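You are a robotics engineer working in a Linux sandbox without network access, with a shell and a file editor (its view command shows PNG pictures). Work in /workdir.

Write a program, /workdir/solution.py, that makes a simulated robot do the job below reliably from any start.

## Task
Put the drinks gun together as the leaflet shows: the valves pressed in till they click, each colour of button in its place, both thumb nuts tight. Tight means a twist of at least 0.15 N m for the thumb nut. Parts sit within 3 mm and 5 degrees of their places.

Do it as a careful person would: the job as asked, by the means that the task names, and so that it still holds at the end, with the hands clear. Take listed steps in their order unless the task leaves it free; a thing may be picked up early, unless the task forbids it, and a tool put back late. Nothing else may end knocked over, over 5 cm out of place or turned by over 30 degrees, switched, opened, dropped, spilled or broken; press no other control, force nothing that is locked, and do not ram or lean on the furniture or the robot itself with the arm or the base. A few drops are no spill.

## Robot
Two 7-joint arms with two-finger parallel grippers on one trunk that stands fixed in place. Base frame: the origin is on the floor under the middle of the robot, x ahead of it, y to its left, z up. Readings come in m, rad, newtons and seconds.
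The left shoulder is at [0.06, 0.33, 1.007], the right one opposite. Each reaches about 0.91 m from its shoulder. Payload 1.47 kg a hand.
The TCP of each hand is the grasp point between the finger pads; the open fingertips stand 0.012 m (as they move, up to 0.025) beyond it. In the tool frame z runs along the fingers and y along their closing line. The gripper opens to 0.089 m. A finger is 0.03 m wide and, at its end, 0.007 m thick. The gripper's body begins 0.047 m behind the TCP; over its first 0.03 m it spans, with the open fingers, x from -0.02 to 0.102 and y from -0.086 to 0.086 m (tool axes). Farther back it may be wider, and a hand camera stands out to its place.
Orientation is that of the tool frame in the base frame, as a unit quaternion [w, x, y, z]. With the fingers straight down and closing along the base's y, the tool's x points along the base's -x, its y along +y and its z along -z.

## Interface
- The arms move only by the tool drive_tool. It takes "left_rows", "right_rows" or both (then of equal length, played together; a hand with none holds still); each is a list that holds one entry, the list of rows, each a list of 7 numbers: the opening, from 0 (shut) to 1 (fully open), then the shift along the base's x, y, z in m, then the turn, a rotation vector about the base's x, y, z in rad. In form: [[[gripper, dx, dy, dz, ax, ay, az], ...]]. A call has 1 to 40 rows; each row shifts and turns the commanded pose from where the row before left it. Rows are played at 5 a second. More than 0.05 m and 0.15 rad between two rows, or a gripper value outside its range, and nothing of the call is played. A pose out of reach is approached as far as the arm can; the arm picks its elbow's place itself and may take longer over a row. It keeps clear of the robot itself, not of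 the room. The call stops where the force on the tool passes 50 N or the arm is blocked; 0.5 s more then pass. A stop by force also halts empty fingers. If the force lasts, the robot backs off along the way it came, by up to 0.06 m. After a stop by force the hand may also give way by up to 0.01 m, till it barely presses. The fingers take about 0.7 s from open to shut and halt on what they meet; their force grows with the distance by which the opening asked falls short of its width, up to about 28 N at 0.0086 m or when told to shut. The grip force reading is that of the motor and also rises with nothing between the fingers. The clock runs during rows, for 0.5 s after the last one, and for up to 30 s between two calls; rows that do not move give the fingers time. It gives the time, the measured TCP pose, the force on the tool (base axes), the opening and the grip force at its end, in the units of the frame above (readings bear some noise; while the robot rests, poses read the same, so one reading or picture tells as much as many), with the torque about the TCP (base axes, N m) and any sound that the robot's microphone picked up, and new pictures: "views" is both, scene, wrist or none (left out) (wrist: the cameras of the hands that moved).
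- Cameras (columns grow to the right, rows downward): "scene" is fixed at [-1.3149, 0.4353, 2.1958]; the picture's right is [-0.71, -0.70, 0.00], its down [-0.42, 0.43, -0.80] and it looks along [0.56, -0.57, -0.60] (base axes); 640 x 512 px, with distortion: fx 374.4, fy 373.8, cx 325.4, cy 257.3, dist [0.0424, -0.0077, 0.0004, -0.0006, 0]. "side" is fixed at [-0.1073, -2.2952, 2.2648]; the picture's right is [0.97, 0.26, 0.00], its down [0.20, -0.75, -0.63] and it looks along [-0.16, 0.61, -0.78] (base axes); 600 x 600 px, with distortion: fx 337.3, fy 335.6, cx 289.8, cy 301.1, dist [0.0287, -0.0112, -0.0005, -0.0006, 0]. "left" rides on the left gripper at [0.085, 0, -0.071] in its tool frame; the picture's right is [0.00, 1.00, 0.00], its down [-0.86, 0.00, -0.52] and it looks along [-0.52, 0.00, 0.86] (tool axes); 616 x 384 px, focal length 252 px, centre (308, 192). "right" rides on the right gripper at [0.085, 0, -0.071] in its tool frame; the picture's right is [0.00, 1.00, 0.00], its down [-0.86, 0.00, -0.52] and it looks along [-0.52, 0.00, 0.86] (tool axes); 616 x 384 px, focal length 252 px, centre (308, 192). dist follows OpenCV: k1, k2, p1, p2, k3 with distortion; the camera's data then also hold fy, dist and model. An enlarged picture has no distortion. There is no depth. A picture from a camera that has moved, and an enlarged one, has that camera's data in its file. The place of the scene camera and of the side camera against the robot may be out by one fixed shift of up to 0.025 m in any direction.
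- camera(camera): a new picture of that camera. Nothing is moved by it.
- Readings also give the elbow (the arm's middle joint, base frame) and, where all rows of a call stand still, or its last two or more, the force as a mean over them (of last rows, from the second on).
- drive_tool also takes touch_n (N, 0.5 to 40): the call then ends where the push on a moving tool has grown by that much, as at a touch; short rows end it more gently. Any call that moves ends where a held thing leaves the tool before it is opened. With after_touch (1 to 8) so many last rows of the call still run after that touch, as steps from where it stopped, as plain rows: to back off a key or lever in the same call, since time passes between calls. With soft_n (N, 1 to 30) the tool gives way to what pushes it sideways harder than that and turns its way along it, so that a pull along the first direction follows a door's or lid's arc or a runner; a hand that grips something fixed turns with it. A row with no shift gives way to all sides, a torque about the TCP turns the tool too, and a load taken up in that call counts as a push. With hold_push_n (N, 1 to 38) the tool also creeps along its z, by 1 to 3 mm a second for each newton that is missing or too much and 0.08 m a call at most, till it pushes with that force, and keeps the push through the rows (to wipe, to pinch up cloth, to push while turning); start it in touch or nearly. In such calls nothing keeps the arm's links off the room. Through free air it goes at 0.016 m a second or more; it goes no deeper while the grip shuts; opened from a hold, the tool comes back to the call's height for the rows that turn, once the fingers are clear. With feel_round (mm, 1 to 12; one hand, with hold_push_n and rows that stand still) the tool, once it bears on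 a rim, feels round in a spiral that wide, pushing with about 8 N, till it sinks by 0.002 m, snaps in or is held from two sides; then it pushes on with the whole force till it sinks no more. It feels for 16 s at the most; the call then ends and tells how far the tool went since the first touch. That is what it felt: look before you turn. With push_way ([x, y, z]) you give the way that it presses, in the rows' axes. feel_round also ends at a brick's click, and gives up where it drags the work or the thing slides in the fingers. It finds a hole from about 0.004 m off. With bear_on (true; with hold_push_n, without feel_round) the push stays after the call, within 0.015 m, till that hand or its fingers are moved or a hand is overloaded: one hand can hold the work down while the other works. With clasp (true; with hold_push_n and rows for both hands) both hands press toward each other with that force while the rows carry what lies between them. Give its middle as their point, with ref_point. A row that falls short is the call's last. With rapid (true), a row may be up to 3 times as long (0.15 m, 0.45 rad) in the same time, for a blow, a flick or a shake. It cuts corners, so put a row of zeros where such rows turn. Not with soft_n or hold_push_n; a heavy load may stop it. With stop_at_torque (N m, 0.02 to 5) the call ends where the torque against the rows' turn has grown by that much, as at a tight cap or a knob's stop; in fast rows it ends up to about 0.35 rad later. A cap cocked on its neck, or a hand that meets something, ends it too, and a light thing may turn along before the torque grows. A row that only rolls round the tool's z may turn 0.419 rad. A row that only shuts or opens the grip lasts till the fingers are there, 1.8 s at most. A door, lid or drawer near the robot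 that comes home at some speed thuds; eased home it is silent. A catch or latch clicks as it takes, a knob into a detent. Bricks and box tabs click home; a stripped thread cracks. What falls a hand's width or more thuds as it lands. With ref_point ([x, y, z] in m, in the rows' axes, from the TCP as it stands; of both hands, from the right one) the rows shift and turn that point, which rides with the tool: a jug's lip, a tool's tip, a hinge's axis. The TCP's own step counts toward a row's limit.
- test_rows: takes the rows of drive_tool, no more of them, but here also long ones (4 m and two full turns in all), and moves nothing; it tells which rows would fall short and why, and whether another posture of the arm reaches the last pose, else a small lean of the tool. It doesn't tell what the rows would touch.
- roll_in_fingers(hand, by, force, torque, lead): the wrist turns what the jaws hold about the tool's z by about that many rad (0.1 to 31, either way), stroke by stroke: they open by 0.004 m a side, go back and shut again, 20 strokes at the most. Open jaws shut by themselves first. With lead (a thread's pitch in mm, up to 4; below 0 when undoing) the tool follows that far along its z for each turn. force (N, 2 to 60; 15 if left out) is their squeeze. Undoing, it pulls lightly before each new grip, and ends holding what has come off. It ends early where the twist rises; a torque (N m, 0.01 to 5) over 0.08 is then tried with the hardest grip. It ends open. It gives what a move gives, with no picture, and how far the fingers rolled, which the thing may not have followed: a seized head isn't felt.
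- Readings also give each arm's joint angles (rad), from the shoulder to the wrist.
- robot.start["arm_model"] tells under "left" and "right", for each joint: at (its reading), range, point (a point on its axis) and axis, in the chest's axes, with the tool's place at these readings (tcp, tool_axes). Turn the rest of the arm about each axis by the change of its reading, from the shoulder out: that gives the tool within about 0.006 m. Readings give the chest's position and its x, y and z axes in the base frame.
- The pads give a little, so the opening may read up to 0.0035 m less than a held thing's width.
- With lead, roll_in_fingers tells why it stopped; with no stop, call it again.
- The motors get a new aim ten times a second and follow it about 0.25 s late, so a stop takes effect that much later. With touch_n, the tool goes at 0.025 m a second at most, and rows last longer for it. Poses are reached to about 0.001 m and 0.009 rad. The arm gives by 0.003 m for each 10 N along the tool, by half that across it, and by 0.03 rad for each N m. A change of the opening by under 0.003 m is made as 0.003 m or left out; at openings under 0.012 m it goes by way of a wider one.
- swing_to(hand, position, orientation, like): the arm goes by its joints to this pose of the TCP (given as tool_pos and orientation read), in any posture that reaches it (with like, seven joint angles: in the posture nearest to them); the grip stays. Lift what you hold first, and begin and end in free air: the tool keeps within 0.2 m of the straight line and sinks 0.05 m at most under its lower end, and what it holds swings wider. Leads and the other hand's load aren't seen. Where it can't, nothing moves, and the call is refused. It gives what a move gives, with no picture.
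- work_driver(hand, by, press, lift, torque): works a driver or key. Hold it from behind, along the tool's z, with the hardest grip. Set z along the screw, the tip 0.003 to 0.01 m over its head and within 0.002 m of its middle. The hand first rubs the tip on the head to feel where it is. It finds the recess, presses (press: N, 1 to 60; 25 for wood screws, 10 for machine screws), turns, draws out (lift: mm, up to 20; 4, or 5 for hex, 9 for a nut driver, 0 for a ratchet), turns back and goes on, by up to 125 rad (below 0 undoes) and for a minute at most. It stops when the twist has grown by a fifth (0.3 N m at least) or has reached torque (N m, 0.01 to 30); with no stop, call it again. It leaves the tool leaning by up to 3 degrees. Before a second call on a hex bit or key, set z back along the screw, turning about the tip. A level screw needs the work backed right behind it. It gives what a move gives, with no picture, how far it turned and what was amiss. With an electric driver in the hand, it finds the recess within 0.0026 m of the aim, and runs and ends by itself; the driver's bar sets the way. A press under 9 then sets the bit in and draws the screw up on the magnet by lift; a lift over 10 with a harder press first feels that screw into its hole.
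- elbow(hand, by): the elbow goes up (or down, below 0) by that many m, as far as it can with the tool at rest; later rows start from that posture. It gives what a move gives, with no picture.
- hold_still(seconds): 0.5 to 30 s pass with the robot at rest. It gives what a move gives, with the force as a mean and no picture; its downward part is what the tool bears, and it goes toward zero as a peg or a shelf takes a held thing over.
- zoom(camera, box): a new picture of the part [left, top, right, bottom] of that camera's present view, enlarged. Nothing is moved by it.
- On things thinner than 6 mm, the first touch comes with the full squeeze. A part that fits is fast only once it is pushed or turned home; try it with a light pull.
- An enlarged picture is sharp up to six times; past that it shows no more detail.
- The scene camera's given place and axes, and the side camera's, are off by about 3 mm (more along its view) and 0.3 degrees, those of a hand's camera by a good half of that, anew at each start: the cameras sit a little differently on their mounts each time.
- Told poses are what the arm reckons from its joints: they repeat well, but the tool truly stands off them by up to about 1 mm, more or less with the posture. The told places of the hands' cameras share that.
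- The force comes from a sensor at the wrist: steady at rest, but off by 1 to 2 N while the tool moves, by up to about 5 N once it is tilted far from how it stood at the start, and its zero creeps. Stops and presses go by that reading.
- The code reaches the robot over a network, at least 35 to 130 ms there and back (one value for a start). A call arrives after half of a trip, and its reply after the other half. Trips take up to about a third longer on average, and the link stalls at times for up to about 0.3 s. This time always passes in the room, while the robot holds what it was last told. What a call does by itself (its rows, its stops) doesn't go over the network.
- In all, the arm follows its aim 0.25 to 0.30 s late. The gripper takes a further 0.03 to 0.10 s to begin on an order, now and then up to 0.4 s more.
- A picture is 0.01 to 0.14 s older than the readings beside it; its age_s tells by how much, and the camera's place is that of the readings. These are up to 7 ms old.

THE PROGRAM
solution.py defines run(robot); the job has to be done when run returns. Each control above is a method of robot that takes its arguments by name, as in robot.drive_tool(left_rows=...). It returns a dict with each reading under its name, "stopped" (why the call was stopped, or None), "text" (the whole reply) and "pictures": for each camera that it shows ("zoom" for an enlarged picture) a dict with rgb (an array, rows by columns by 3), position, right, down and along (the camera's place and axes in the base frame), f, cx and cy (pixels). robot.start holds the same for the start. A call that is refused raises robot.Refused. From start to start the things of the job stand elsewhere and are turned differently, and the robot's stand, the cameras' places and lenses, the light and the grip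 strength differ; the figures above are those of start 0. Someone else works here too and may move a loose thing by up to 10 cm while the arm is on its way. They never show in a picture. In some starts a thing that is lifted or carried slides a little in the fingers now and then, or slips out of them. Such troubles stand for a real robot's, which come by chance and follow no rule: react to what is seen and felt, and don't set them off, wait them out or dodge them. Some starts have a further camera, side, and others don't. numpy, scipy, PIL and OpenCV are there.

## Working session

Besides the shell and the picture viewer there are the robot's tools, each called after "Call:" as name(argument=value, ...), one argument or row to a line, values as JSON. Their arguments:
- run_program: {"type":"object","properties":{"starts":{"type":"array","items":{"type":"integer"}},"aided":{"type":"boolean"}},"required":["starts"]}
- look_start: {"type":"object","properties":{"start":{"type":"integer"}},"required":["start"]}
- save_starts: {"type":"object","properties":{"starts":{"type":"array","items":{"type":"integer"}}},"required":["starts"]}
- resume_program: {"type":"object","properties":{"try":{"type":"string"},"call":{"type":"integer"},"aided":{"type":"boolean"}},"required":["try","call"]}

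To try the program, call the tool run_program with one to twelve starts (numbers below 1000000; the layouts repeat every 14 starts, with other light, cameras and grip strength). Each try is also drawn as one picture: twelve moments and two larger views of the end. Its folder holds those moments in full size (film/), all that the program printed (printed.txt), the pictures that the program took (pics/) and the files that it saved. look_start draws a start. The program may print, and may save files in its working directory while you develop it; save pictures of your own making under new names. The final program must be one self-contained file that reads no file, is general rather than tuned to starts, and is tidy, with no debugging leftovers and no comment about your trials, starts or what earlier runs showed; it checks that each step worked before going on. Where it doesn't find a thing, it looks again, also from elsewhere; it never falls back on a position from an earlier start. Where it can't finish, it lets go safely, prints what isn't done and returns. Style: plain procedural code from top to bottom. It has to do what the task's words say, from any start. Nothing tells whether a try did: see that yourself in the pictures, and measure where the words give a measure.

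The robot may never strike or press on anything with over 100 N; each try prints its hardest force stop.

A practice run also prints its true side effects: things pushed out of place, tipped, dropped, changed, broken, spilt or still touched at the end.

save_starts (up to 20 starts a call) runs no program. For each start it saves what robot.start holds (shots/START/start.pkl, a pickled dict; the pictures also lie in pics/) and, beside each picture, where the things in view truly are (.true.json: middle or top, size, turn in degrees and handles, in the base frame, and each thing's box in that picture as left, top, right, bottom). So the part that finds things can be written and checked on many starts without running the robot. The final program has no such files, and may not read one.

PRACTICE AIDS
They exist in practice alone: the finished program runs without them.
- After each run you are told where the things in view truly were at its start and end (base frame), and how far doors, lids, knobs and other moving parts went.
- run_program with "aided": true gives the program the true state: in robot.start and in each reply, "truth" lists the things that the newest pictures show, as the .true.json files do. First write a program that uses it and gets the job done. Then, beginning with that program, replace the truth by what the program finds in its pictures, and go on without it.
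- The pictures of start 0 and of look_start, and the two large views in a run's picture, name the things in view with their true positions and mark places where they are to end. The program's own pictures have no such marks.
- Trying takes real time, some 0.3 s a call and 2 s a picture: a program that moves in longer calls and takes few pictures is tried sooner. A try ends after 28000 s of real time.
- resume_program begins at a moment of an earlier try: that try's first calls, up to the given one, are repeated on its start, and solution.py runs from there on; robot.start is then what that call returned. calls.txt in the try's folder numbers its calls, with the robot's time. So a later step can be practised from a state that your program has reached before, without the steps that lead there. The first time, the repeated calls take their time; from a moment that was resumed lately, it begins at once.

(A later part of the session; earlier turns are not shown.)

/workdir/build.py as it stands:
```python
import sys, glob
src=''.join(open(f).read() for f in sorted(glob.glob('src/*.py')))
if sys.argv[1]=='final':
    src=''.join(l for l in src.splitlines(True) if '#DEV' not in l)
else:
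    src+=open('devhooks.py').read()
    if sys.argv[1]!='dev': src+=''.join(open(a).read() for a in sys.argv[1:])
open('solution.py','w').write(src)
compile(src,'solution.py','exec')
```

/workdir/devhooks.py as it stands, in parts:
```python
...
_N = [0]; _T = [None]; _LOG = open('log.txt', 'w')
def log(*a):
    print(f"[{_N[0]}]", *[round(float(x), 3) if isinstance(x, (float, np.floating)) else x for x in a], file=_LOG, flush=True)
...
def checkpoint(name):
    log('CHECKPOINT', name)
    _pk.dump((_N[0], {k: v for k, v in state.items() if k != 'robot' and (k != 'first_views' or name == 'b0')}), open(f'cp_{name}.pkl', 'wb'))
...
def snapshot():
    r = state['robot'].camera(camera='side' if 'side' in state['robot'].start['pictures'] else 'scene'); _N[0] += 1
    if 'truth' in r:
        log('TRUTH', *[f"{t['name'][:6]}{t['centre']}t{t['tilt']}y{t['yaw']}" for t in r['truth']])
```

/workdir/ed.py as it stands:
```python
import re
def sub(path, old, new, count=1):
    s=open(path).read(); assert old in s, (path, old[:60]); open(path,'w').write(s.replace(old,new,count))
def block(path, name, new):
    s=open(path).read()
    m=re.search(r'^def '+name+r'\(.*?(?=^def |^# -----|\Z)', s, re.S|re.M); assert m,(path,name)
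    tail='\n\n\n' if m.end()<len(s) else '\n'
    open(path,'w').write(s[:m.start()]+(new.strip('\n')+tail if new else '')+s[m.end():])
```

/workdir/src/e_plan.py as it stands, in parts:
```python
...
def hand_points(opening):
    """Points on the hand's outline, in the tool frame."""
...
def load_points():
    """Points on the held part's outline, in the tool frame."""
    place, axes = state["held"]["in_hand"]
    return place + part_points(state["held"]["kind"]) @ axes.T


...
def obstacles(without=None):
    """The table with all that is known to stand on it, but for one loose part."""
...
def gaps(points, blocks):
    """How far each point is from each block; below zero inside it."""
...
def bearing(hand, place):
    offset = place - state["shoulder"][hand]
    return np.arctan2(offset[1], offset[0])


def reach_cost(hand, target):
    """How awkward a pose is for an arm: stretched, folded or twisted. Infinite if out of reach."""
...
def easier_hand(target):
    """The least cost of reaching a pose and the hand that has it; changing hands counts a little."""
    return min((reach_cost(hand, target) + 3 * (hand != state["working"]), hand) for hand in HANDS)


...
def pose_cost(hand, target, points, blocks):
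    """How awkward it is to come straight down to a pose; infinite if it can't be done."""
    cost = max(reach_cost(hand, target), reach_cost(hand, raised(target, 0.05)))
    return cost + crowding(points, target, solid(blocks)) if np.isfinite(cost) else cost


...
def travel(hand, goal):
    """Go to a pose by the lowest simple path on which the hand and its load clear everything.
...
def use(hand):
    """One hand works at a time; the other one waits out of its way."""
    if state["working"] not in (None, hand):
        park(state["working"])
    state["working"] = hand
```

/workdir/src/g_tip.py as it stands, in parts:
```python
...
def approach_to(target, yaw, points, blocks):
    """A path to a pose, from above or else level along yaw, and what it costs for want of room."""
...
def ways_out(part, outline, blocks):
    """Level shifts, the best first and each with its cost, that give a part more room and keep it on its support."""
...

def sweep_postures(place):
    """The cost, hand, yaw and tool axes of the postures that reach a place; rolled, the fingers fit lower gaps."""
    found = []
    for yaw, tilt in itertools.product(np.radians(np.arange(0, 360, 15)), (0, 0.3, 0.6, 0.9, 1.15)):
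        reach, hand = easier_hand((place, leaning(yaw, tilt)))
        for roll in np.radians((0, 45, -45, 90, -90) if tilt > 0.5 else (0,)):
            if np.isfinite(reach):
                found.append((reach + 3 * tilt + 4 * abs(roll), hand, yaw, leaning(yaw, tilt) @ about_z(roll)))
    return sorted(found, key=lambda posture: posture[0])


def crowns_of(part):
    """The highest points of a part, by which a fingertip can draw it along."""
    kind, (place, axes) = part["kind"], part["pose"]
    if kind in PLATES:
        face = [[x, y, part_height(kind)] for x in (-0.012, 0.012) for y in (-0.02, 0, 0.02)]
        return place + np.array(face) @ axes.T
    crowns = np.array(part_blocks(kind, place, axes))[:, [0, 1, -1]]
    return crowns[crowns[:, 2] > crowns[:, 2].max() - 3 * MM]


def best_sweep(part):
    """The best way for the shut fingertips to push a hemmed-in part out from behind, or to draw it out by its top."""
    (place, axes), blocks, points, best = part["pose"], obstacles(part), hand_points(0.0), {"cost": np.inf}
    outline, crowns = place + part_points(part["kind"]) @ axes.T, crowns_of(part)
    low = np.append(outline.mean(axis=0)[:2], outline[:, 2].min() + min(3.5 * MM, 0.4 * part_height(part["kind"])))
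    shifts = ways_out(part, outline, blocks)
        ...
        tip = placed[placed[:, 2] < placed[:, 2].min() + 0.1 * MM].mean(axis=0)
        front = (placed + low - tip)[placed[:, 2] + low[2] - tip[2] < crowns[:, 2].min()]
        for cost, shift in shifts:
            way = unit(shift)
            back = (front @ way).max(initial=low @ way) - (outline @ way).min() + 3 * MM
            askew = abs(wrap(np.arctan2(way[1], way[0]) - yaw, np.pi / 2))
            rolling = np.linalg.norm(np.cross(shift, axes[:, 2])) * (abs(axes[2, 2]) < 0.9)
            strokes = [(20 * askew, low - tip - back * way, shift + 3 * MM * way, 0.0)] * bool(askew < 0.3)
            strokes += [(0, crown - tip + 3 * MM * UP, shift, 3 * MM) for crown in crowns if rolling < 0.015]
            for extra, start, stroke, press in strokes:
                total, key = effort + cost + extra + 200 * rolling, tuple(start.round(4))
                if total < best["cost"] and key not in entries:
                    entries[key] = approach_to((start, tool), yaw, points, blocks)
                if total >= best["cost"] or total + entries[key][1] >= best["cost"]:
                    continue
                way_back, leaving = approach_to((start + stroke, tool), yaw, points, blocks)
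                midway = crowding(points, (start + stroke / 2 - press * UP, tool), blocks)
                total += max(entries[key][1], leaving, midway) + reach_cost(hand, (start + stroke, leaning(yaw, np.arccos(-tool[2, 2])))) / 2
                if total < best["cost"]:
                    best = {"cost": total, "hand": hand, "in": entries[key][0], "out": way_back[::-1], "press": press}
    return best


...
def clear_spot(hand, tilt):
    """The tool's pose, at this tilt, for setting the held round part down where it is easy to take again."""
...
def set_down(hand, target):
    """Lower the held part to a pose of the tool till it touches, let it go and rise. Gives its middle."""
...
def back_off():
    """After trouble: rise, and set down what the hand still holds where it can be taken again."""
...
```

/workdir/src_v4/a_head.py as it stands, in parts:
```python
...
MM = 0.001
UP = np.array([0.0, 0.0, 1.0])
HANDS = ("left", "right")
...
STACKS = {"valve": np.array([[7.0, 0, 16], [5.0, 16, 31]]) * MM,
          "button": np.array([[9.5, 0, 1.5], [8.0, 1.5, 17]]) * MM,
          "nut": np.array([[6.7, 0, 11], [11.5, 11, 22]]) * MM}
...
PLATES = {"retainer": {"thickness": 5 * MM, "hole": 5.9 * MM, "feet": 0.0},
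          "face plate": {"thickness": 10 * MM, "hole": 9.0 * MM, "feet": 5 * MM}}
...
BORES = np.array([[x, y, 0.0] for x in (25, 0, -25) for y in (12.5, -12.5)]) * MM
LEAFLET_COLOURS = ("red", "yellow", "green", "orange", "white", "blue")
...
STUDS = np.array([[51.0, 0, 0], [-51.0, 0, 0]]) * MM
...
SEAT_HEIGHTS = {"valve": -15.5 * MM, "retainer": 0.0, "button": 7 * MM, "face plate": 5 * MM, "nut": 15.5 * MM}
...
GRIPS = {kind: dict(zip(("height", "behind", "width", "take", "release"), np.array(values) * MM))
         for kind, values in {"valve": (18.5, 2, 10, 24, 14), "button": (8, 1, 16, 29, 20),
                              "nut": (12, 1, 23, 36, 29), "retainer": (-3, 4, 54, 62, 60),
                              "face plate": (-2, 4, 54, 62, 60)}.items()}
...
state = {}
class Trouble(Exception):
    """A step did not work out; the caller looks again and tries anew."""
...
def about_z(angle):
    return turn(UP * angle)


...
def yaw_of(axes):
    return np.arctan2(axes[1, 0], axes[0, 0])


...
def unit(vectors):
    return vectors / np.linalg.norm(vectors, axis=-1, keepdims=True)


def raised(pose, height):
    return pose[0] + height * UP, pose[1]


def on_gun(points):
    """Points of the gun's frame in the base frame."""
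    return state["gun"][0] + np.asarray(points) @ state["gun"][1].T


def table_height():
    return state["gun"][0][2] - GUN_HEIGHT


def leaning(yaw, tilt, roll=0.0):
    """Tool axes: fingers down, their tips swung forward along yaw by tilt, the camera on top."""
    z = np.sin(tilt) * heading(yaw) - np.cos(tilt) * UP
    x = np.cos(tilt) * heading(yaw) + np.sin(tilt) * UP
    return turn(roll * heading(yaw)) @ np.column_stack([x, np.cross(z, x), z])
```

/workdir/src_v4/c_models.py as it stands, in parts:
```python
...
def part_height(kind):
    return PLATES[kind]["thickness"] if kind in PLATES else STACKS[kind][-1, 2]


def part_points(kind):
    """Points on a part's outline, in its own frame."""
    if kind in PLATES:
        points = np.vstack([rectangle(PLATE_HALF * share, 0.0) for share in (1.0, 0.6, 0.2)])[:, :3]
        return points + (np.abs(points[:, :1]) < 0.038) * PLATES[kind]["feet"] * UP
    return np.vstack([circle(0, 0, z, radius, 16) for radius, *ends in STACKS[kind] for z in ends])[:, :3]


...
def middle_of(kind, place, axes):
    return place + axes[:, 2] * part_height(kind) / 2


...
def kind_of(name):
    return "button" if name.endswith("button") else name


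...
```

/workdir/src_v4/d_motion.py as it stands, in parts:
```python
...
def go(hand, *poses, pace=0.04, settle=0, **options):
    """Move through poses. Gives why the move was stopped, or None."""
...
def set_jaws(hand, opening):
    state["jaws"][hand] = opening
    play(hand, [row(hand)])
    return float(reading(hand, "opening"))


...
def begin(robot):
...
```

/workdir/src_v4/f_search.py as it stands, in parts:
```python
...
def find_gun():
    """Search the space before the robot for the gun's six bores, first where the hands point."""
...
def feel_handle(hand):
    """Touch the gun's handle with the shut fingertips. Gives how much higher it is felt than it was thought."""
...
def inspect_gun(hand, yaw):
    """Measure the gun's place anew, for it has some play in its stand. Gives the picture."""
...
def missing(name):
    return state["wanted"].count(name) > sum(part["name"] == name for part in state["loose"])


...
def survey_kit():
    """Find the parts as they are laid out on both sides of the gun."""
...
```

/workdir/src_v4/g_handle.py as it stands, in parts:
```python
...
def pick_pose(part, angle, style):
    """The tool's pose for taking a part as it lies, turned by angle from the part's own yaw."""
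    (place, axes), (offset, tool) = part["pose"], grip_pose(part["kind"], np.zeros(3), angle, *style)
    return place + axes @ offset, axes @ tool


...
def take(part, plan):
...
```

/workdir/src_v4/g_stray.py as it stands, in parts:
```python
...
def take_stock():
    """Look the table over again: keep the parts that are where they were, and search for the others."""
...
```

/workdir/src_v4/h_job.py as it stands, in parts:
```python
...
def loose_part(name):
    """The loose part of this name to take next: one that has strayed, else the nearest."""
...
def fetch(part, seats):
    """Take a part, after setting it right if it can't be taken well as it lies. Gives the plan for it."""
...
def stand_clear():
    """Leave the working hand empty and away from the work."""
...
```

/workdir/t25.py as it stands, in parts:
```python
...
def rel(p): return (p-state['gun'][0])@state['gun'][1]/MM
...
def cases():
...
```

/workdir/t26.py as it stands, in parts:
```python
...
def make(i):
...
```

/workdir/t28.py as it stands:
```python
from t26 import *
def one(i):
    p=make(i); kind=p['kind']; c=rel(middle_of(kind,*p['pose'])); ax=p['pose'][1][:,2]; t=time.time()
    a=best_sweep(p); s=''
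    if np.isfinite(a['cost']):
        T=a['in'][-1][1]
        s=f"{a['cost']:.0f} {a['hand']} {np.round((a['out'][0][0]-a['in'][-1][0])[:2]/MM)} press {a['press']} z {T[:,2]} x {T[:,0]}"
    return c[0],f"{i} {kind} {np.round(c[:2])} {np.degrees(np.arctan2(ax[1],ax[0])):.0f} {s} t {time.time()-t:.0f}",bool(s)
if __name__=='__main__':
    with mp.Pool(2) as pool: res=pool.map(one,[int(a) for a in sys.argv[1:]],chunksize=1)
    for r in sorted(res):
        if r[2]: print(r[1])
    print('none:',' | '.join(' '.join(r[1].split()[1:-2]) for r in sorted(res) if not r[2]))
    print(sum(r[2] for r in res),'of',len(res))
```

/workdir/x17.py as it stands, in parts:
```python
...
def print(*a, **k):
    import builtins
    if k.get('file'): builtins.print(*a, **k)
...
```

```bash
cd /workdir && cat > t29.py <<'EOF'
from t26 import *
p=next(cases())[1] if sys.argv[1]=='61' else make(int(sys.argv[1]))
place,axes=p['pose']; blocks=obstacles(p); outline=place+part_points(p['kind'])@axes.T; pts=hand_points(0.0)
print(rel(middle_of(p['kind'],place,axes)),axes[:,2],'gap',gaps(outline,blocks).min()/MM)
print([(round(c),np.round(s[:2]/MM).tolist()) for c,s in ways_out(p,outline,blocks)][:20])
cr=crowns_of(p); print(rel(cr))
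out=[]
for e,h,yaw,tool in sweep_postures(cr[0]):
    placed=pts@tool.T; tip=placed[placed[:,2]<placed[:,2].min()+0.1*MM].mean(axis=0)
    for c in cr:
        g=gaps(placed-tip+c+3*MM*UP,blocks); k=np.unravel_index(g.argmin(),g.shape)
        out.append((g.min()/MM,h,round(np.degrees(yaw)),tool[:,2],tool[:,0],k[1],pts[k[0]]/MM))
for o in sorted(out,key=lambda o:-o[0])[:8]: print(*o)
EOF
python3 t29.py 61; python3 t29.py 102;  python3 t29.py 83; python3 t29.py 50
```

```text
[-135.    -20.    -60.21] [-0.46 -0.88 -0.09] gap 0.0
[(22, [-12.0, -43.0]), (22, [-0.0, -45.0]), (22, [-8.0, -29.0]), (23, [12.0, -43.0]), (23, [-0.0, -30.0]), (23, [-16.0, -58.0]), (23, [-0.0, -60.0]), (23, [16.0, -58.0]), (23, [30.0, -52.0]), (23, [-23.0, -39.0]), (24, [-30.0, -52.0]), (24, [-15.0, -26.0]), (24, [-21.0, -77.0]), (24, [-0.0, -80.0]), (24, [21.0, -77.0]), (24, [-5.0, -19.0]), (24, [23.0, -39.0]), (24, [8.0, -29.0]), (24, [-0.0, -20.0]), (25, [40.0, -69.0])]
[[-131.38  -13.19  -49.94]
 [-135.35  -20.66  -51.58]]
-3.2327550301685104 right 45 [ 0.55  0.55 -0.62] [ 0.81 -0.19  0.55] 9 [-15.   -14.17   5.28]
-3.43609629292337 right 105 [-0.2   0.76 -0.62] [0.97 0.26 0.  ] 14 [-9.   -7.5  24.28]
-3.43609629292337 right 105 [-0.2   0.76 -0.62] [-0.97 -0.26  0.  ] 14 [ 9.    7.5  24.28]
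-4.660110852566013 left 270 [-0.   -0.78 -0.62] [-0.   -0.62  0.78] 9 [15.    0.   -2.72]
-5.008688805020263 right 60 [ 0.39  0.68 -0.62] [-0.87  0.5   0.  ] 9 [15.   13.5   9.28]
-5.00868880502027 right 60 [ 0.39  0.68 -0.62] [ 0.87 -0.5   0.  ] 9 [-15.   -13.5    9.28]
-5.1629854865441525 right 90 [ 0.    0.78 -0.62] [-1.  0.  0.] 9 [15.   13.5   9.28]
-5.162985486544154 right 90 [ 0.    0.78 -0.62] [1. 0. 0.] 9 [-15.   -13.5    9.28]
[-99.2   19.23 -60.21] [-0.97  0.22 -0.09] gap 0.0
[(22, [12.0, 43.0]), (23, [16.0, 58.0]), (23, [30.0, 52.0]), (24, [8.0, 29.0]), (24, [23.0, 39.0]), (24, [0.0, 45.0]), (24, [21.0, 77.0]), (24, [0.0, 60.0]), (25, [21.0, -77.0]), (25, [5.0, 19.0]), (25, [42.0, 42.0]), (25, [0.0, 30.0]), (25, [-42.0, 42.0]), (25, [-30.0, 52.0]), (25, [15.0, 26.0]), (26, [-52.0, 30.0]), (26, [-22.0, 39.0]), (26, [-57.0, 57.0]), (26, [10.0, 17.0]), (26, [-77.0, 21.0])]
[[-91.68  17.49 -49.94]
 [-99.93  19.4  -51.58]]
-1.637022273683045 left 270 [-0.   -0.78 -0.62] [-1.  0.  0.] 9 [-15.   -12.83  13.28]
-1.6370222736830486 left 270 [-0.   -0.78 -0.62] [ 1. -0.  0.] 9 [15.   12.83 13.28]
-2.7331588906195896 left 285 [ 0.2  -0.76 -0.62] [-0.97 -0.26  0.  ] 9 [ 15.   -13.5    9.28]
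-2.7331588906195967 left 285 [ 0.2  -0.76 -0.62] [0.97 0.26 0.  ] 9 [-15.    13.5    9.28]
-3.540729400781222 left 270 [-0.   -0.78 -0.62] [-1.  0.  0.] 9 [-15.   -12.83  13.28]
-3.5407294007812253 left 270 [-0.   -0.78 -0.62] [ 1. -0.  0.] 9 [15.   12.83 13.28]
-4.266506168746896 left 315 [ 0.55 -0.55 -0.62] [0.81 0.19 0.55] 9 [15.    9.75 21.28]
-4.443454814234249 right 90 [ 0.    0.78 -0.62] [0.   0.62 0.78] 13 [-17.    40.6  -26.72]
[-96.59 -16.35 -58.45] [0.01 0.92 0.4 ] gap 0.0
[(23, [-0.0, -45.0]), (23, [12.0, -43.0]), (23, [-0.0, -60.0]), (23, [16.0, -58.0]), (23, [30.0, -52.0]), (23, [-12.0, -43.0]), (24, [-16.0, -58.0]), (24, [23.0, -39.0]), (24, [-0.0, -80.0]), (24, [21.0, -77.0]), (24, [40.0, -69.0]), (24, [8.0, -29.0]), (24, [-0.0, -30.0]), (24, [-40.0, 69.0]), (25, [-21.0, -77.0]), (25, [-30.0, -52.0]), (25, [15.0, -26.0]), (25, [-42.0, -42.0]), (25, [5.0, -19.0]), (26, [-57.0, -57.0])]
[[-96.51 -11.31 -43.52]]
-4.261950675918502 left 270 [-0.   -0.78 -0.62] [-0.   -0.62  0.78] 9 [-15.     0.    -2.72]
-5.011288646311507 left 270 [-0.   -0.91 -0.41] [-0.   -0.41  0.91] 9 [15.    0.    9.28]
-6.467103440144858 right 90 [ 0.    0.3  -0.96] [0.   0.96 0.3 ] 9 [15.   14.83  1.28]
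-6.645238409848098 left 285 [ 0.24 -0.88 -0.41] [ 0.11 -0.39  0.91] 9 [ 15.   -12.83  13.28]
-6.6754548807159555 left 300 [ 0.46 -0.79 -0.41] [ 0.2  -0.35  0.91] 9 [ 15.   -12.17  17.28]
-7.484574014775026 left 285 [ 0.2  -0.76 -0.62] [ 0.16 -0.6   0.78] 9 [-15.    22.   -10.72]
-8.2791881733848 left 315 [ 0.65 -0.65 -0.41] [ 0.29 -0.29  0.91] 9 [ 15.   -12.17  17.28]
-8.652582137294058 right 45 [ 0.65  0.65 -0.41] [ 0.7  -0.3   0.65] 9 [-17.    22.5  -50.72]
[ 25.79  34.7  -58.45] [-0.88 -0.27  0.4 ] gap 0.0
[(22, [8.0, 29.0]), (22, [0.0, 30.0]), (22, [15.0, 26.0]), (22, [23.0, 39.0]), (22, [0.0, 20.0]), (22, [12.0, 43.0]), (22, [5.0, 19.0]), (23, [32.0, 32.0]), (23, [-5.0, 19.0]), (23, [42.0, 42.0]), (23, [30.0, 52.0]), (23, [16.0, 58.0]), (23, [10.0, 17.0]), (23, [-8.0, 29.0]), (23, [0.0, 45.0]), (23, [21.0, 21.0]), (23, [52.0, 30.0]), (24, [-10.0, 17.0]), (24, [0.0, 12.0]), (24, [-3.0, 12.0])]
[[ 20.98  33.21 -43.52]]
-3.473687413046794 left 315 [ 0.55 -0.55 -0.62] [0.81 0.19 0.55] 8 [-15.    13.5    9.28]
-4.2351805331790615 left 285 [ 0.2  -0.76 -0.62] [-0.97 -0.26  0.  ] 8 [ 15.   -12.17  17.28]
-4.2351805331790615 left 285 [ 0.2  -0.76 -0.62] [0.97 0.26 0.  ] 8 [-15.    12.17  17.28]
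-5.434442220023872 left 330 [ 0.68 -0.39 -0.62] [0.73 0.39 0.55] 8 [-15.    13.5    9.28]
-5.74315070877324 left 300 [ 0.39 -0.68 -0.62] [-0.87 -0.5   0.  ] 8 [ 15.   -12.83  13.28]
-5.743150708773247 left 300 [ 0.39 -0.68 -0.62] [0.87 0.5  0.  ] 8 [-15.    12.83  13.28]
-6.679914924341883 left 300 [ 0.39 -0.68 -0.62] [ 0.83 -0.03  0.55] 8 [15.    7.5  24.28]
-7.198189394634125 left 285 [ 0.15 -0.55 -0.83] [-0.97 -0.26  0.  ] 8 [ 15.   -13.5    9.28]
```

```bash
cd /workdir && python3 - <<'EOF'
from ed import sub, block
block('src/g_tip.py','sweep_postures','''
def sweep_postures(place):
    """The cost, hand, yaw and tool axes of the postures that reach a place; rolled, the fingers fit lower gaps."""
    found = []
    for yaw, tilt in itertools.product(np.radians(np.arange(0, 360, 15)), (0, 0.3, 0.6, 0.9, 1.0, 1.08, 1.15)):
        reach, hand = easier_hand((place, leaning(yaw, tilt)))
        for roll in np.radians((0, 45, -45, 70, -70, 90, -90) if tilt > 0.5 else (0,)) if reach < np.inf else ():
            found.append((reach + 3 * tilt + 4 * abs(roll), hand, yaw, leaning(yaw, tilt) @ about_z(roll)))
    return sorted(found, key=lambda posture: posture[0])
''')
block('src/g_tip.py','crowns_of','''
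def crowns_of(part):
    """The highest points of a part, by which a fingertip can draw it along."""
    kind, (place, axes) = part["kind"], part["pose"]
    if kind in PLATES:
        face = [[x, y, part_height(kind)] for x in (-0.012, 0.012) for y in (-0.02, 0, 0.02)]
        return place + np.array(face) @ axes.T
    slices = [(radius, bottom + share * (top - bottom)) for radius, bottom, top in STACKS[kind]
              for share in ((0.15, 0.5, 0.85) if top - bottom > 3 * MM else ())]
    if abs(axes[2, 2]) > 0.97:
        return [middle_of(kind, place, axes) + UP * part_height(kind) / 2]
    outward = unit(UP - axes[2, 2] * axes[:, 2])
    crowns = np.array([place + height * axes[:, 2] + radius * outward for radius, height in slices])
    return crowns[crowns[:, 2] > crowns[:, 2].max() - 3 * MM]
''')
sub('src/g_tip.py','''        return [middle_of(kind, place, axes) + UP * part_height(kind) / 2]''','''        return middle_of(kind, place, axes)[None] + UP * part_height(kind) / 2''')
sub('src/g_tip.py','if rolling < 0.015]','if rolling < 0.021]')
sub('src/g_tip.py',''' + reach_cost(hand, (start + stroke, leaning(yaw, np.arccos(-tool[2, 2])))) / 2''','')
EOF
export OMP_NUM_THREADS=1 MALLOC_TRIM_THRESHOLD_=1000000000 MALLOC_MMAP_THRESHOLD_=1000000000; python3 t25.py; time python3 t28.py 0 3 4 5 9 10 12 14 16 17 19 20 22 23 24 26 27 30 32 33 35 36 37 38 39 40 41 42 44 45 47 48 49 50 52 53 54 55 57 59 61 62 63 64 66 67 69 71 74 75 77 78 79 81 82 83 84 86 87 88 89 90 96 98 99 101 102 107 109 110 114 115 117 118 119 | cut -c1-1200
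```

```text
61 blue button [-135.    -20.    -60.21] [-0.46 -0.88 -0.09] sweep 37.6 [ -7.76 -28.98   0.  ] 27.5
119 nut [-138.   27.] 9 36 right [ 0. 12.] press 0.003 z [ 0.76 -0.2  -0.62] x [0.45 0.85 0.27] t 4
89 nut [-130.   -1.] -19 54 right [ 7. 13.] press 0.0 z [ 0.65  0.65 -0.41] x [-0.3   0.7   0.65] t 10
87 button [-124.   24.] 115 31 right [-15.  26.] press 0.003 z [ 0.56  0.   -0.83] x [0.28 0.94 0.19] t 4
54 button [-118.    2.] 29 71 left [  4. -14.] press 0.0 z [-0.   -0.91 -0.41] x [-0.   -0.41  0.91] t 14
71 nut [-110.    3.] -86 48 right [ 0. 15.] press 0.0 z [ 0.    0.84 -0.54] x [1. 0. 0.] t 16
33 button [-110.    9.] 129 55 left [  0. -23.] press 0.0 z [-0.   -0.84 -0.54] x [-1.  0.  0.] t 15
20 nut [-104.   -4.] 44 61 right [11. 20.] press 0.0 z [ 0.2   0.76 -0.62] x [ 0.96 -0.04  0.27] t 17
109 valve [-90.  10.] 70 45 left [ 0. 30.] press 0.003 z [-0.   -0.78 -0.62] x [-1.  0.  0.] t 13
35 nut [-89.  -4.] -23 55 right [ 0. 23.] press 0.0 z [ 0.    0.84 -0.54] x [1. 0. 0.] t 12
17 nut [-81. -30.] 139 36 right [ -3. -12.] press 0.003 z [ 0.78  0.   -0.62] x [ 0.21 -0.94  0.27] t 4
61 valve [-80.  28.] -119 53 left [ 0. 20.] press 0.003 z [-0.15 -0.55 -0.83] x [-0.98 -0.03  0.19] t 10
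59 nut [-25.  34.] 42 61 left [ 5. 19.] press 0.003 z [-0.   -0.78 -0.62] x [ 1. -0.  0.] t 6
86 nut [-18. -34.] -138 61 right [ -5. -19.] press 0.003 z [ 0.    0.78 -0.62] x [1. 0. 0.] t 6
26 nut [-13. -34.] -160 62 right [-10. -17.] press 0.003 z [ 0.    0.78 -0.62] x [1. 0. 0.] t 6
114 button [ 11. -37.] 156 35 right [10. -6.] press 0.003 z [ 0.6   0.6  -0.54] x [ 0.77 -0.23  0.6 ] t 3
40 valve [ 11. -40.] 39 30 right [-10.  -6.] press 0.003 z [ 0.6   0.6  -0.54] x [0.38 0.38 0.84] t 1
42 button [19. 30.] 46 49 left [15. 26.] press 0.003 z [ 0.2  -0.76 -0.62] x [-0.97 -0.26  0.  ] t 6
64 valve [25. 34.] 11 42 left [10. 17.] press 0.003 z [ 0.55 -0.55 -0.62] x [0.81 0.51 0.27] t 7
4 valve [ 29. -34.] -46 40 right [ 42. -42.] press 0.003 z [ 0.56  0.   -0.83] x [ 0.28 -0.94  0.19] t 6
41 nut [36. 36.] 126 37 left [-10.  17.] press 0.003 z [ 0.68 -0.39 -0.62] x [0.65 0.71 0.27] t 3
55 valve [37. 39.] 79 32 left [ 0. 12.] press 0.003 z [ 0.65 -0.65 -0.41] x [ 0.29 -0.29  0.91] t 1
82 valve [79. 37.] 78 27 left [ 0. 30.] press 0.003 z [ 0.55 -0.55 -0.62] x [ 0.44 -0.44  0.78] t 1
none: button [-129. -16.] 83 | button [-129. -11.] -38 | nut [-123. -21.] -8 | valve [-120. 3.] 13 | button [-115. -7.] 33 | nut [-112. -11.] 152 | button [-102. 6.] 168 | button [-101. 0.] 173 | valve [-99. 10.] 155 | button [-99. 19.] 167 | button [-97. 8.] -75 | nut [-97. -16.] 89 | nut [-93. 19.] -10 | button [-91. -10.] -153 | nut [-90. -19.] 141 | valve [-86. 13.] 8 | button [-83. 1.] 109 | button [-81. -22.] 149 | button [-80. 19.] -173 | button [-29. 3.] -85 | valve [-28. 26.] -62 | button [-27. 3.] -49 | nut [-24. -21.] -28 | nut [-22. 13.] 66 | nut [-20. 26.] -79 | button [-19. -6.] -179 | valve [-18. 8.] -173 | valve [-17. -7.] 159 | valve [-17. 1.] -137 | valve [-16. 16.] 5 | nut [-16.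 14.] 70 | button [-16. -3.] -54 | valve [-15. -9.] 78 | button [-13. -24.] 15 | nut [-12. -6.] -103 | nut [-10. -2.] -179 | button [-10. -23.] 102 | valve [-8. -4.] -5 | nut [-4. 7.] -171 | button [-1. -3.] -57 | valve [ 1. 17.] 44 | nut [ 2. 15.] 46 | button [ 2. 16.] -49 | button [ 3. -22.] 1 | button [ 3. -19.] 44 | valve [ 5. 17.] 25 | button [11. 24.] -162 | nut [14. 26.] 168 | nut [19. 22.] 168 | button [23. 22.] -30 | nut [26. 35.] -163 | button [26. 29.] 159 | nut [30. 32.] -174
22 of 75
real	5m17.800s
user	10m22.645s
sys	0m0.117s
```

```bash
cd /workdir && cat > x18.py <<'EOF'
# harness: lay round parts on the stand's base plate, then recover them
_rng = np.random.default_rng()
import builtins
def print(*a, **k):
    if k.get('file'): builtins.print(*a, **k)
def _rel(p): return np.round((p - state['gun'][0]) @ state['gun'][1] / MM)
def _drop(part):
    kind = part['kind']; best = None
    for hand in HANDS:
        for a in np.radians(np.arange(-60, 61, 15)):
            style = (0.0, 0, 0, 0); ang = bearing(hand, part['pose'][0]) + a - yaw_of(part['pose'][1])
            pick = pick_pose(part, ang, style)
            c = pose_cost(hand, pick, hand_points(GRIPS[kind]['take']), obstacles(part)) + _rng.random()
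            if best is None or c < best[0]: best = c, dict(hand=hand, pick=pick, pick_turn=ang, style=style, yaw=yaw_of(state['gun'][1]))
    if not np.isfinite(best[0]): return False
    plan = best[1]; hand = plan['hand']; use(hand)
    if hand not in state['calibrated']: inspect_gun(hand, plan['yaw'])
    take(part, plan)
    offset, turned = state['held']['in_hand']; pts = np.vstack([hand_points(state['held']['width'] + 5 * MM), load_points()])
    s = 1 if hand == 'left' else -1
    for _ in range(3000):
        x = _rng.uniform(-140, -72) if _rng.random() < 0.65 else _rng.uniform(-35, 45)
        spot = on_gun(np.array([x, s * _rng.uniform(14, 36), -69 + _rng.uniform(13, 24)]) * MM)
        yaw = yaw_of(state['gun'][1]) - s * _rng.uniform(0.2, 1.7)
        axes = leaning(yaw, _rng.uniform(0.9, 1.2)); target = spot - axes @ middle_of(kind, offset, turned), axes
        if reach_cost(hand, target) > 4: continue
        path, cost = approach_to(target, yaw, pts, obstacles())
        if cost < 12: break
    else:
        raise Trouble('no drop pose')
    travel(hand, path[0]); go(hand, *path[1:], pace=8 * MM, touch_n=6)
    w = state['held']['width']; state['held'] = None
    set_jaws(hand, w + 5 * MM); go(hand, *path[::-1], pace=8 * MM)
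    log('DROP', part['name'], _rel(spot)); return True
def run(robot):
    steps = [("valve", [bore]) for bore in BORES] + [("retainer", [np.zeros(3)])]
    steps += [(f"{colour} button", [bore]) for colour, bore in zip(LEAFLET_COLOURS, BORES)]
    steps += [("face plate", [np.zeros(3)]), ("nut", STUDS), ("nut", STUDS)]
    begin(robot)
    state["wanted"] = [name for name, _ in steps]
    find_gun(); state["gun"] = raised(state["gun"], feel_handle(state["working"])); survey_kit(); checkpoint("b0")
    names = ['nut', 'valve'] + [c + ' button' for c in _rng.permutation(LEAFLET_COLOURS)[:3]] + ['nut']
    for name in names:
        parts = [p for p in state['loose'] if p['name'] == name and 'sure' not in p and not p.get('used')]
        if not parts: continue
        try:
            if not _drop(parts[0]): continue
        except Trouble as t:
            log('SKIP', t); back_off(); take_stock(); continue
        kind, first, fails = kind_of(name), None, 0
        for attempt in range(5):
            try:
                if attempt: back_off()
                take_stock(); snapshot()
                part = loose_part(name)
                if first is None: first = _rel(middle_of(kind, *part['pose'])), np.round(part['pose'][1][:, 2] @ state['gun'][1], 1)
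                n0 = _N[0]; _pk.dump({k: v for k, v in state.items() if k not in ('robot', 'first_views')}, open(f'case{n0}.pkl', 'wb'))
                plan = fetch(part, [(STUDS[1] if kind == 'nut' else BORES[4]) + SEAT_HEIGHTS[kind] * UP])
                held = state['held']; spot = set_down(plan['hand'], clear_spot(plan['hand'], plan['tilt']))
                state['loose'].append(dict(kind=kind, name=name, used=True, pose=(np.append(spot[:2], table_height()), np.eye(3))))
                builtins.print('OK', name, *first, attempt); log('RECOVERED', name); break
            except Trouble as t:
                log('TROUBLE', name, t); fails += 'no hand' in str(t) or 'nowhere' in str(t)
                if fails > 0: attempt = 4
                if attempt == 4:
                    builtins.print('FAILED', name, first, t, _N[0]); log('FAILED', name); back_off()
                    for p in state['loose']:
                        if p['name'] == name and 'sure' in p: del p['sure']; p['used'] = True
                    if missing(name): state['wanted'].remove(name)
                    break
    stand_clear()
EOF
python3 build.py x18.py
```

```text
(no output)
```

Call:
run_program(
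  starts=[1,4,6,13],
  aided=true,
)

```text
start 1: the program ran to its end; ended at 1045 s after 631 calls; force stops 0; side effects: none; picture: runs/035_start1/film.png
truly, at the start (base frame, m): red button middle [0.705, -0.169, 0.738], turned -97.0 degrees; yellow button middle [0.527, -0.107, 0.738], turned -92.0 degrees; green button middle [0.517, -0.002, 0.738], turned -107.0 degrees; orange button middle [0.578, -0.195, 0.738], turned -115.0 degrees; white button middle [0.619, -0.088, 0.738], turned -60.0 degrees; blue button middle [0.564, -0.144, 0.738], turned -98.0 degrees; retainer plate middle [0.688, 0.116, 0.744], turned -80.0 degrees; face plate middle [0.734, -0.084, 0.747], turned -90.0 degrees; valve cartridge middle [0.542, 0.187, 0.749], turned -97.0 degrees; valve cartridge middle [0.537, 0.145, 0.749], turned -97.0 degrees; valve cartridge middle [0.532, 0.104, 0.749], turned -97.0 degrees; valve cartridge middle [0.583, 0.182, 0.749], turned -97.0 degrees; valve cartridge middle [0.579, 0.141, 0.749], turned -97.0 degrees; valve cartridge middle [0.574, 0.099, 0.749], turned -97.0 degrees; thumb nut middle [0.791, 0.103, 0.741], turned -96.0 degrees; thumb nut middle [0.78, -0.159, 0.741], turned -109.0 degrees
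truly, at the end (base frame, m): red button middle [0.705, -0.169, 0.738], turned -97.0 degrees; yellow button middle [0.52, -0.088, 0.738], turned 134.0 degrees; green button middle [0.517, -0.002, 0.738], turned -107.0 degrees; orange button middle [0.629, -0.065, 0.738], turned 65.0 degrees; white button middle [0.619, -0.089, 0.738], turned -60.0 degrees; blue button middle [0.564, -0.144, 0.738], turned -98.0 degrees; retainer plate middle [0.688, 0.116, 0.744], turned -80.0 degrees; face plate middle [0.735, -0.084, 0.747], turned -90.0 degrees; valve cartridge middle [0.542, 0.187, 0.749], turned -97.0 degrees; valve cartridge middle [0.646, -0.161, 0.745], turned -97.0 degrees; valve cartridge middle [0.532, 0.104, 0.749], turned -97.0 degrees; valve cartridge middle [0.583, 0.182, 0.749], turned -97.0 degrees; valve cartridge middle [0.579, 0.141, 0.749], turned -97.0 degrees; valve cartridge middle [0.574, 0.099, 0.749], turned -97.0 degrees; thumb nut middle [0.791, 0.103, 0.741], turned -96.0 degrees; thumb nut middle [0.78, -0.159, 0.741], turned -109.0 degrees
OK valve [-121.  -31.  -62.] [ 0.4 -0.9  0. ] 0
FAILED orange button (array([-134.,  -85.,  -65.]), array([-0., -0., -1.])) no hand has the room and the reach to take it and put it in 257
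OK yellow button [-91. -81. -64.] [ 0.   1.  -0.2] 0

start 4: the program ran to its end; ended at 668 s after 494 calls; force stops 0; side effects: none; picture: runs/035_start4/film.png
truly, at the start (base frame, m): red button middle [0.675, -0.129, 0.738], turned -101.0 degrees; yellow button middle [0.591, -0.173, 0.738], turned -111.0 degrees; green button middle [0.683, -0.07, 0.738], turned -80.0 degrees; orange button middle [0.526, -0.086, 0.738], turned -100.0 degrees; white button middle [0.625, -0.057, 0.738], turned -117.0 degrees; blue button middle [0.655, -0.174, 0.738], turned -74.0 degrees; retainer plate middle [0.755, 0.132, 0.744], turned -87.0 degrees; face plate middle [0.782, -0.103, 0.747], turned -74.0 degrees; valve cartridge middle [0.592, 0.214, 0.749], turned -85.0 degrees; valve cartridge middle [0.595, 0.172, 0.749], turned -85.0 degrees; valve cartridge middle [0.598, 0.13, 0.749], turned -85.0 degrees; valve cartridge middle [0.633, 0.217, 0.749], turned -85.0 degrees; valve cartridge middle [0.637, 0.175, 0.749], turned -85.0 degrees; valve cartridge middle [0.64, 0.133, 0.749], turned -85.0 degrees; thumb nut middle [0.748, 0.214, 0.741], turned -94.0 degrees; thumb nut middle [0.77, -0.194, 0.741], turned -82.0 degrees
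truly, at the end (base frame, m): red button middle [0.524, -0.163, 0.738], turned -113.0 degrees; yellow button middle [0.591, -0.173, 0.738], turned -111.0 degrees; green button middle [0.674, -0.11, 0.738], turned -117.0 degrees; orange button middle [0.526, -0.086, 0.738], turned -100.0 degrees; white button middle [0.599, -0.115, 0.738], turned 99.0 degrees; blue button middle [0.655, -0.174, 0.738], turned -74.0 degrees; retainer plate middle [0.755, 0.132, 0.744], turned -87.0 degrees; face plate middle [0.782, -0.103, 0.747], turned -74.0 degrees; valve cartridge middle [0.592, 0.214, 0.749], turned -85.0 degrees; valve cartridge middle [0.595, 0.172, 0.749], turned -85.0 degrees; valve cartridge middle [0.598, 0.13, 0.749], turned -85.0 degrees; valve cartridge middle [0.633, 0.217, 0.749], turned -85.0 degrees; valve cartridge middle [0.637, 0.175, 0.749], turned -85.0 degrees; valve cartridge middle [0.522, 0.089, 0.745], turned 77.0 degrees; thumb nut middle [0.748, 0.214, 0.741], turned -94.0 degrees; thumb nut middle [0.77, -0.194, 0.741], turned -82.0 degrees
OK valve [-106.   51.  -65.] [-0.6  0.7 -0.2] 0
OK white button [-117.  -81.  -65.] [ 0.  0. -1.] 0
OK red button [-154. -111.  -63.] [ 0.1  1.  -0.1] 0
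OK green button [-130. -115.  -65.] [ 0.5  0.9 -0.1] 0

start 6: the program ran to its end; ended at 1305 s after 812 calls; force stops 0; side effects: none; picture: runs/035_start6/film.png
truly, at the start (base frame, m): red button middle [0.54, -0.076, 0.738], turned -81.0 degrees; yellow button middle [0.562, -0.189, 0.738], turned -56.0 degrees; green button middle [0.586, -0.093, 0.738], turned -77.0 degrees; orange button middle [0.632, -0.189, 0.738], turned -69.0 degrees; white button middle [0.652, -0.096, 0.738], turned -73.0 degrees; blue button middle [0.578, -0.131, 0.738], turned -92.0 degrees; retainer plate middle [0.694, 0.118, 0.744], turned -75.0 degrees; face plate middle [0.759, -0.097, 0.747], turned -89.0 degrees; valve cartridge middle [0.522, 0.196, 0.749], turned -81.0 degrees; valve cartridge middle [0.528, 0.155, 0.749], turned -81.0 degrees; valve cartridge middle [0.535, 0.113, 0.749], turned -81.0 degrees; valve cartridge middle [0.563, 0.203, 0.749], turned -81.0 degrees; valve cartridge middle [0.57, 0.162, 0.749], turned -81.0 degrees; valve cartridge middle [0.577, 0.12, 0.749], turned -81.0 degrees; thumb nut middle [0.665, 0.206, 0.741], turned -120.0 degrees; thumb nut middle [0.756, -0.167, 0.741], turned -109.0 degrees
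truly, at the end (base frame, m): red button middle [0.523, -0.058, 0.738], turned -98.0 degrees; yellow button middle [0.562, -0.189, 0.738], turned -56.0 degrees; green button middle [0.646, -0.159, 0.738], turned 74.0 degrees; orange button middle [0.747, 0.217, 0.738], turned -115.0 degrees; white button middle [0.652, -0.096, 0.738], turned -73.0 degrees; blue button middle [0.578, -0.131, 0.738], turned -92.0 degrees; retainer plate middle [0.694, 0.119, 0.744], turned -76.0 degrees; face plate middle [0.759, -0.097, 0.747], turned -89.0 degrees; valve cartridge middle [0.522, 0.196, 0.749], turned -81.0 degrees; valve cartridge middle [0.523, -0.133, 0.745], turned 65.0 degrees; valve cartridge middle [0.535, 0.113, 0.749], turned -81.0 degrees; valve cartridge middle [0.563, 0.203, 0.749], turned -81.0 degrees; valve cartridge middle [0.569, 0.161, 0.749], turned -82.0 degrees; valve cartridge middle [0.577, 0.12, 0.749], turned -81.0 degrees; thumb nut middle [0.645, 0.216, 0.741], turned -174.0 degrees; thumb nut middle [0.756, -0.167, 0.741], turned -109.0 degrees
OK nut [-145.   75.  -63.] [ 0.  0. -1.] 0
OK valve [-110.   51.  -66.] [-1.   0.2  0. ] 4
OK red button [-129.   64.  -65.] [ 0. -0. -1.] 1
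OK orange button [-157.  -81.  -64.] [0.5 0.9 0.1] 0
OK green button [-128.  -66.  -65.] [-0. -0. -1.] 0

start 13: the program ran to its end; ended at 1221 s after 896 calls; force stops 0; side effects: none; picture: runs/035_start13/film.png
truly, at the start (base frame, m): red button middle [0.419, 0.322, 0.738], turned -83.0 degrees; yellow button middle [0.556, 0.368, 0.738], turned -37.0 degrees; green button middle [0.349, 0.376, 0.738], turned -61.0 degrees; orange button middle [0.541, 0.264, 0.738], turned -75.0 degrees; white button middle [0.518, 0.426, 0.738], turned -28.0 degrees; blue button middle [0.482, 0.324, 0.738], turned -56.0 degrees; retainer plate middle [0.459, 0.623, 0.744], turned -40.0 degrees; face plate middle [0.618, 0.455, 0.747], turned -45.0 degrees; valve cartridge middle [0.266, 0.542, 0.749], turned -42.0 degrees; valve cartridge middle [0.297, 0.514, 0.749], turned -42.0 degrees; valve cartridge middle [0.329, 0.486, 0.749], turned -42.0 degrees; valve cartridge middle [0.294, 0.573, 0.749], turned -42.0 degrees; valve cartridge middle [0.325, 0.545, 0.749], turned -42.0 degrees; valve cartridge middle [0.357, 0.517, 0.749], turned -42.0 degrees; thumb nut middle [0.299, 0.67, 0.741], turned -24.0 degrees; thumb nut middle [0.666, 0.389, 0.741], turned -40.0 degrees
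truly, at the end (base frame, m): red button middle [0.419, 0.322, 0.738], turned -83.0 degrees; yellow button middle [0.556, 0.368, 0.738], turned -37.0 degrees; green button middle [0.349, 0.376, 0.738], turned -61.0 degrees; orange button middle [0.541, 0.264, 0.738], turned -75.0 degrees; white button middle [0.606, 0.338, 0.738], turned -74.0 degrees; blue button middle [0.482, 0.36, 0.738], turned -86.0 degrees; retainer plate middle [0.459, 0.623, 0.744], turned -40.0 degrees; face plate middle [0.618, 0.455, 0.747], turned -45.0 degrees; valve cartridge middle [0.266, 0.542, 0.749], turned -42.0 degrees; valve cartridge middle [0.375, 0.678, 0.745], turned 175.0 degrees; valve cartridge middle [0.328, 0.486, 0.749], turned -42.0 degrees; valve cartridge middle [0.294, 0.574, 0.749], turned -42.0 degrees; valve cartridge middle [0.325, 0.546, 0.749], turned -42.0 degrees; valve cartridge middle [0.356, 0.518, 0.749], turned -42.0 degrees; thumb nut middle [0.518, 0.319, 0.741], turned 98.0 degrees; thumb nut middle [0.467, 0.27, 0.741], turned 106.0 degrees
FAILED nut (array([-125.,   61.,  -63.]), array([-0.,  0., -1.])) swing_to was refused: it found no way there; nothing moved 207
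OK valve [-133.   33.  -62.] [-1.   0.2  0. ] 0
OK blue button [-134.   47.  -62.] [ 0.1  0.8 -0.5] 0
OK white button [-115.   60.  -65.] [ 0. -0. -1.] 0
OK nut [-128.   61.  -62.] [ 0. -0. -1.] 1
```

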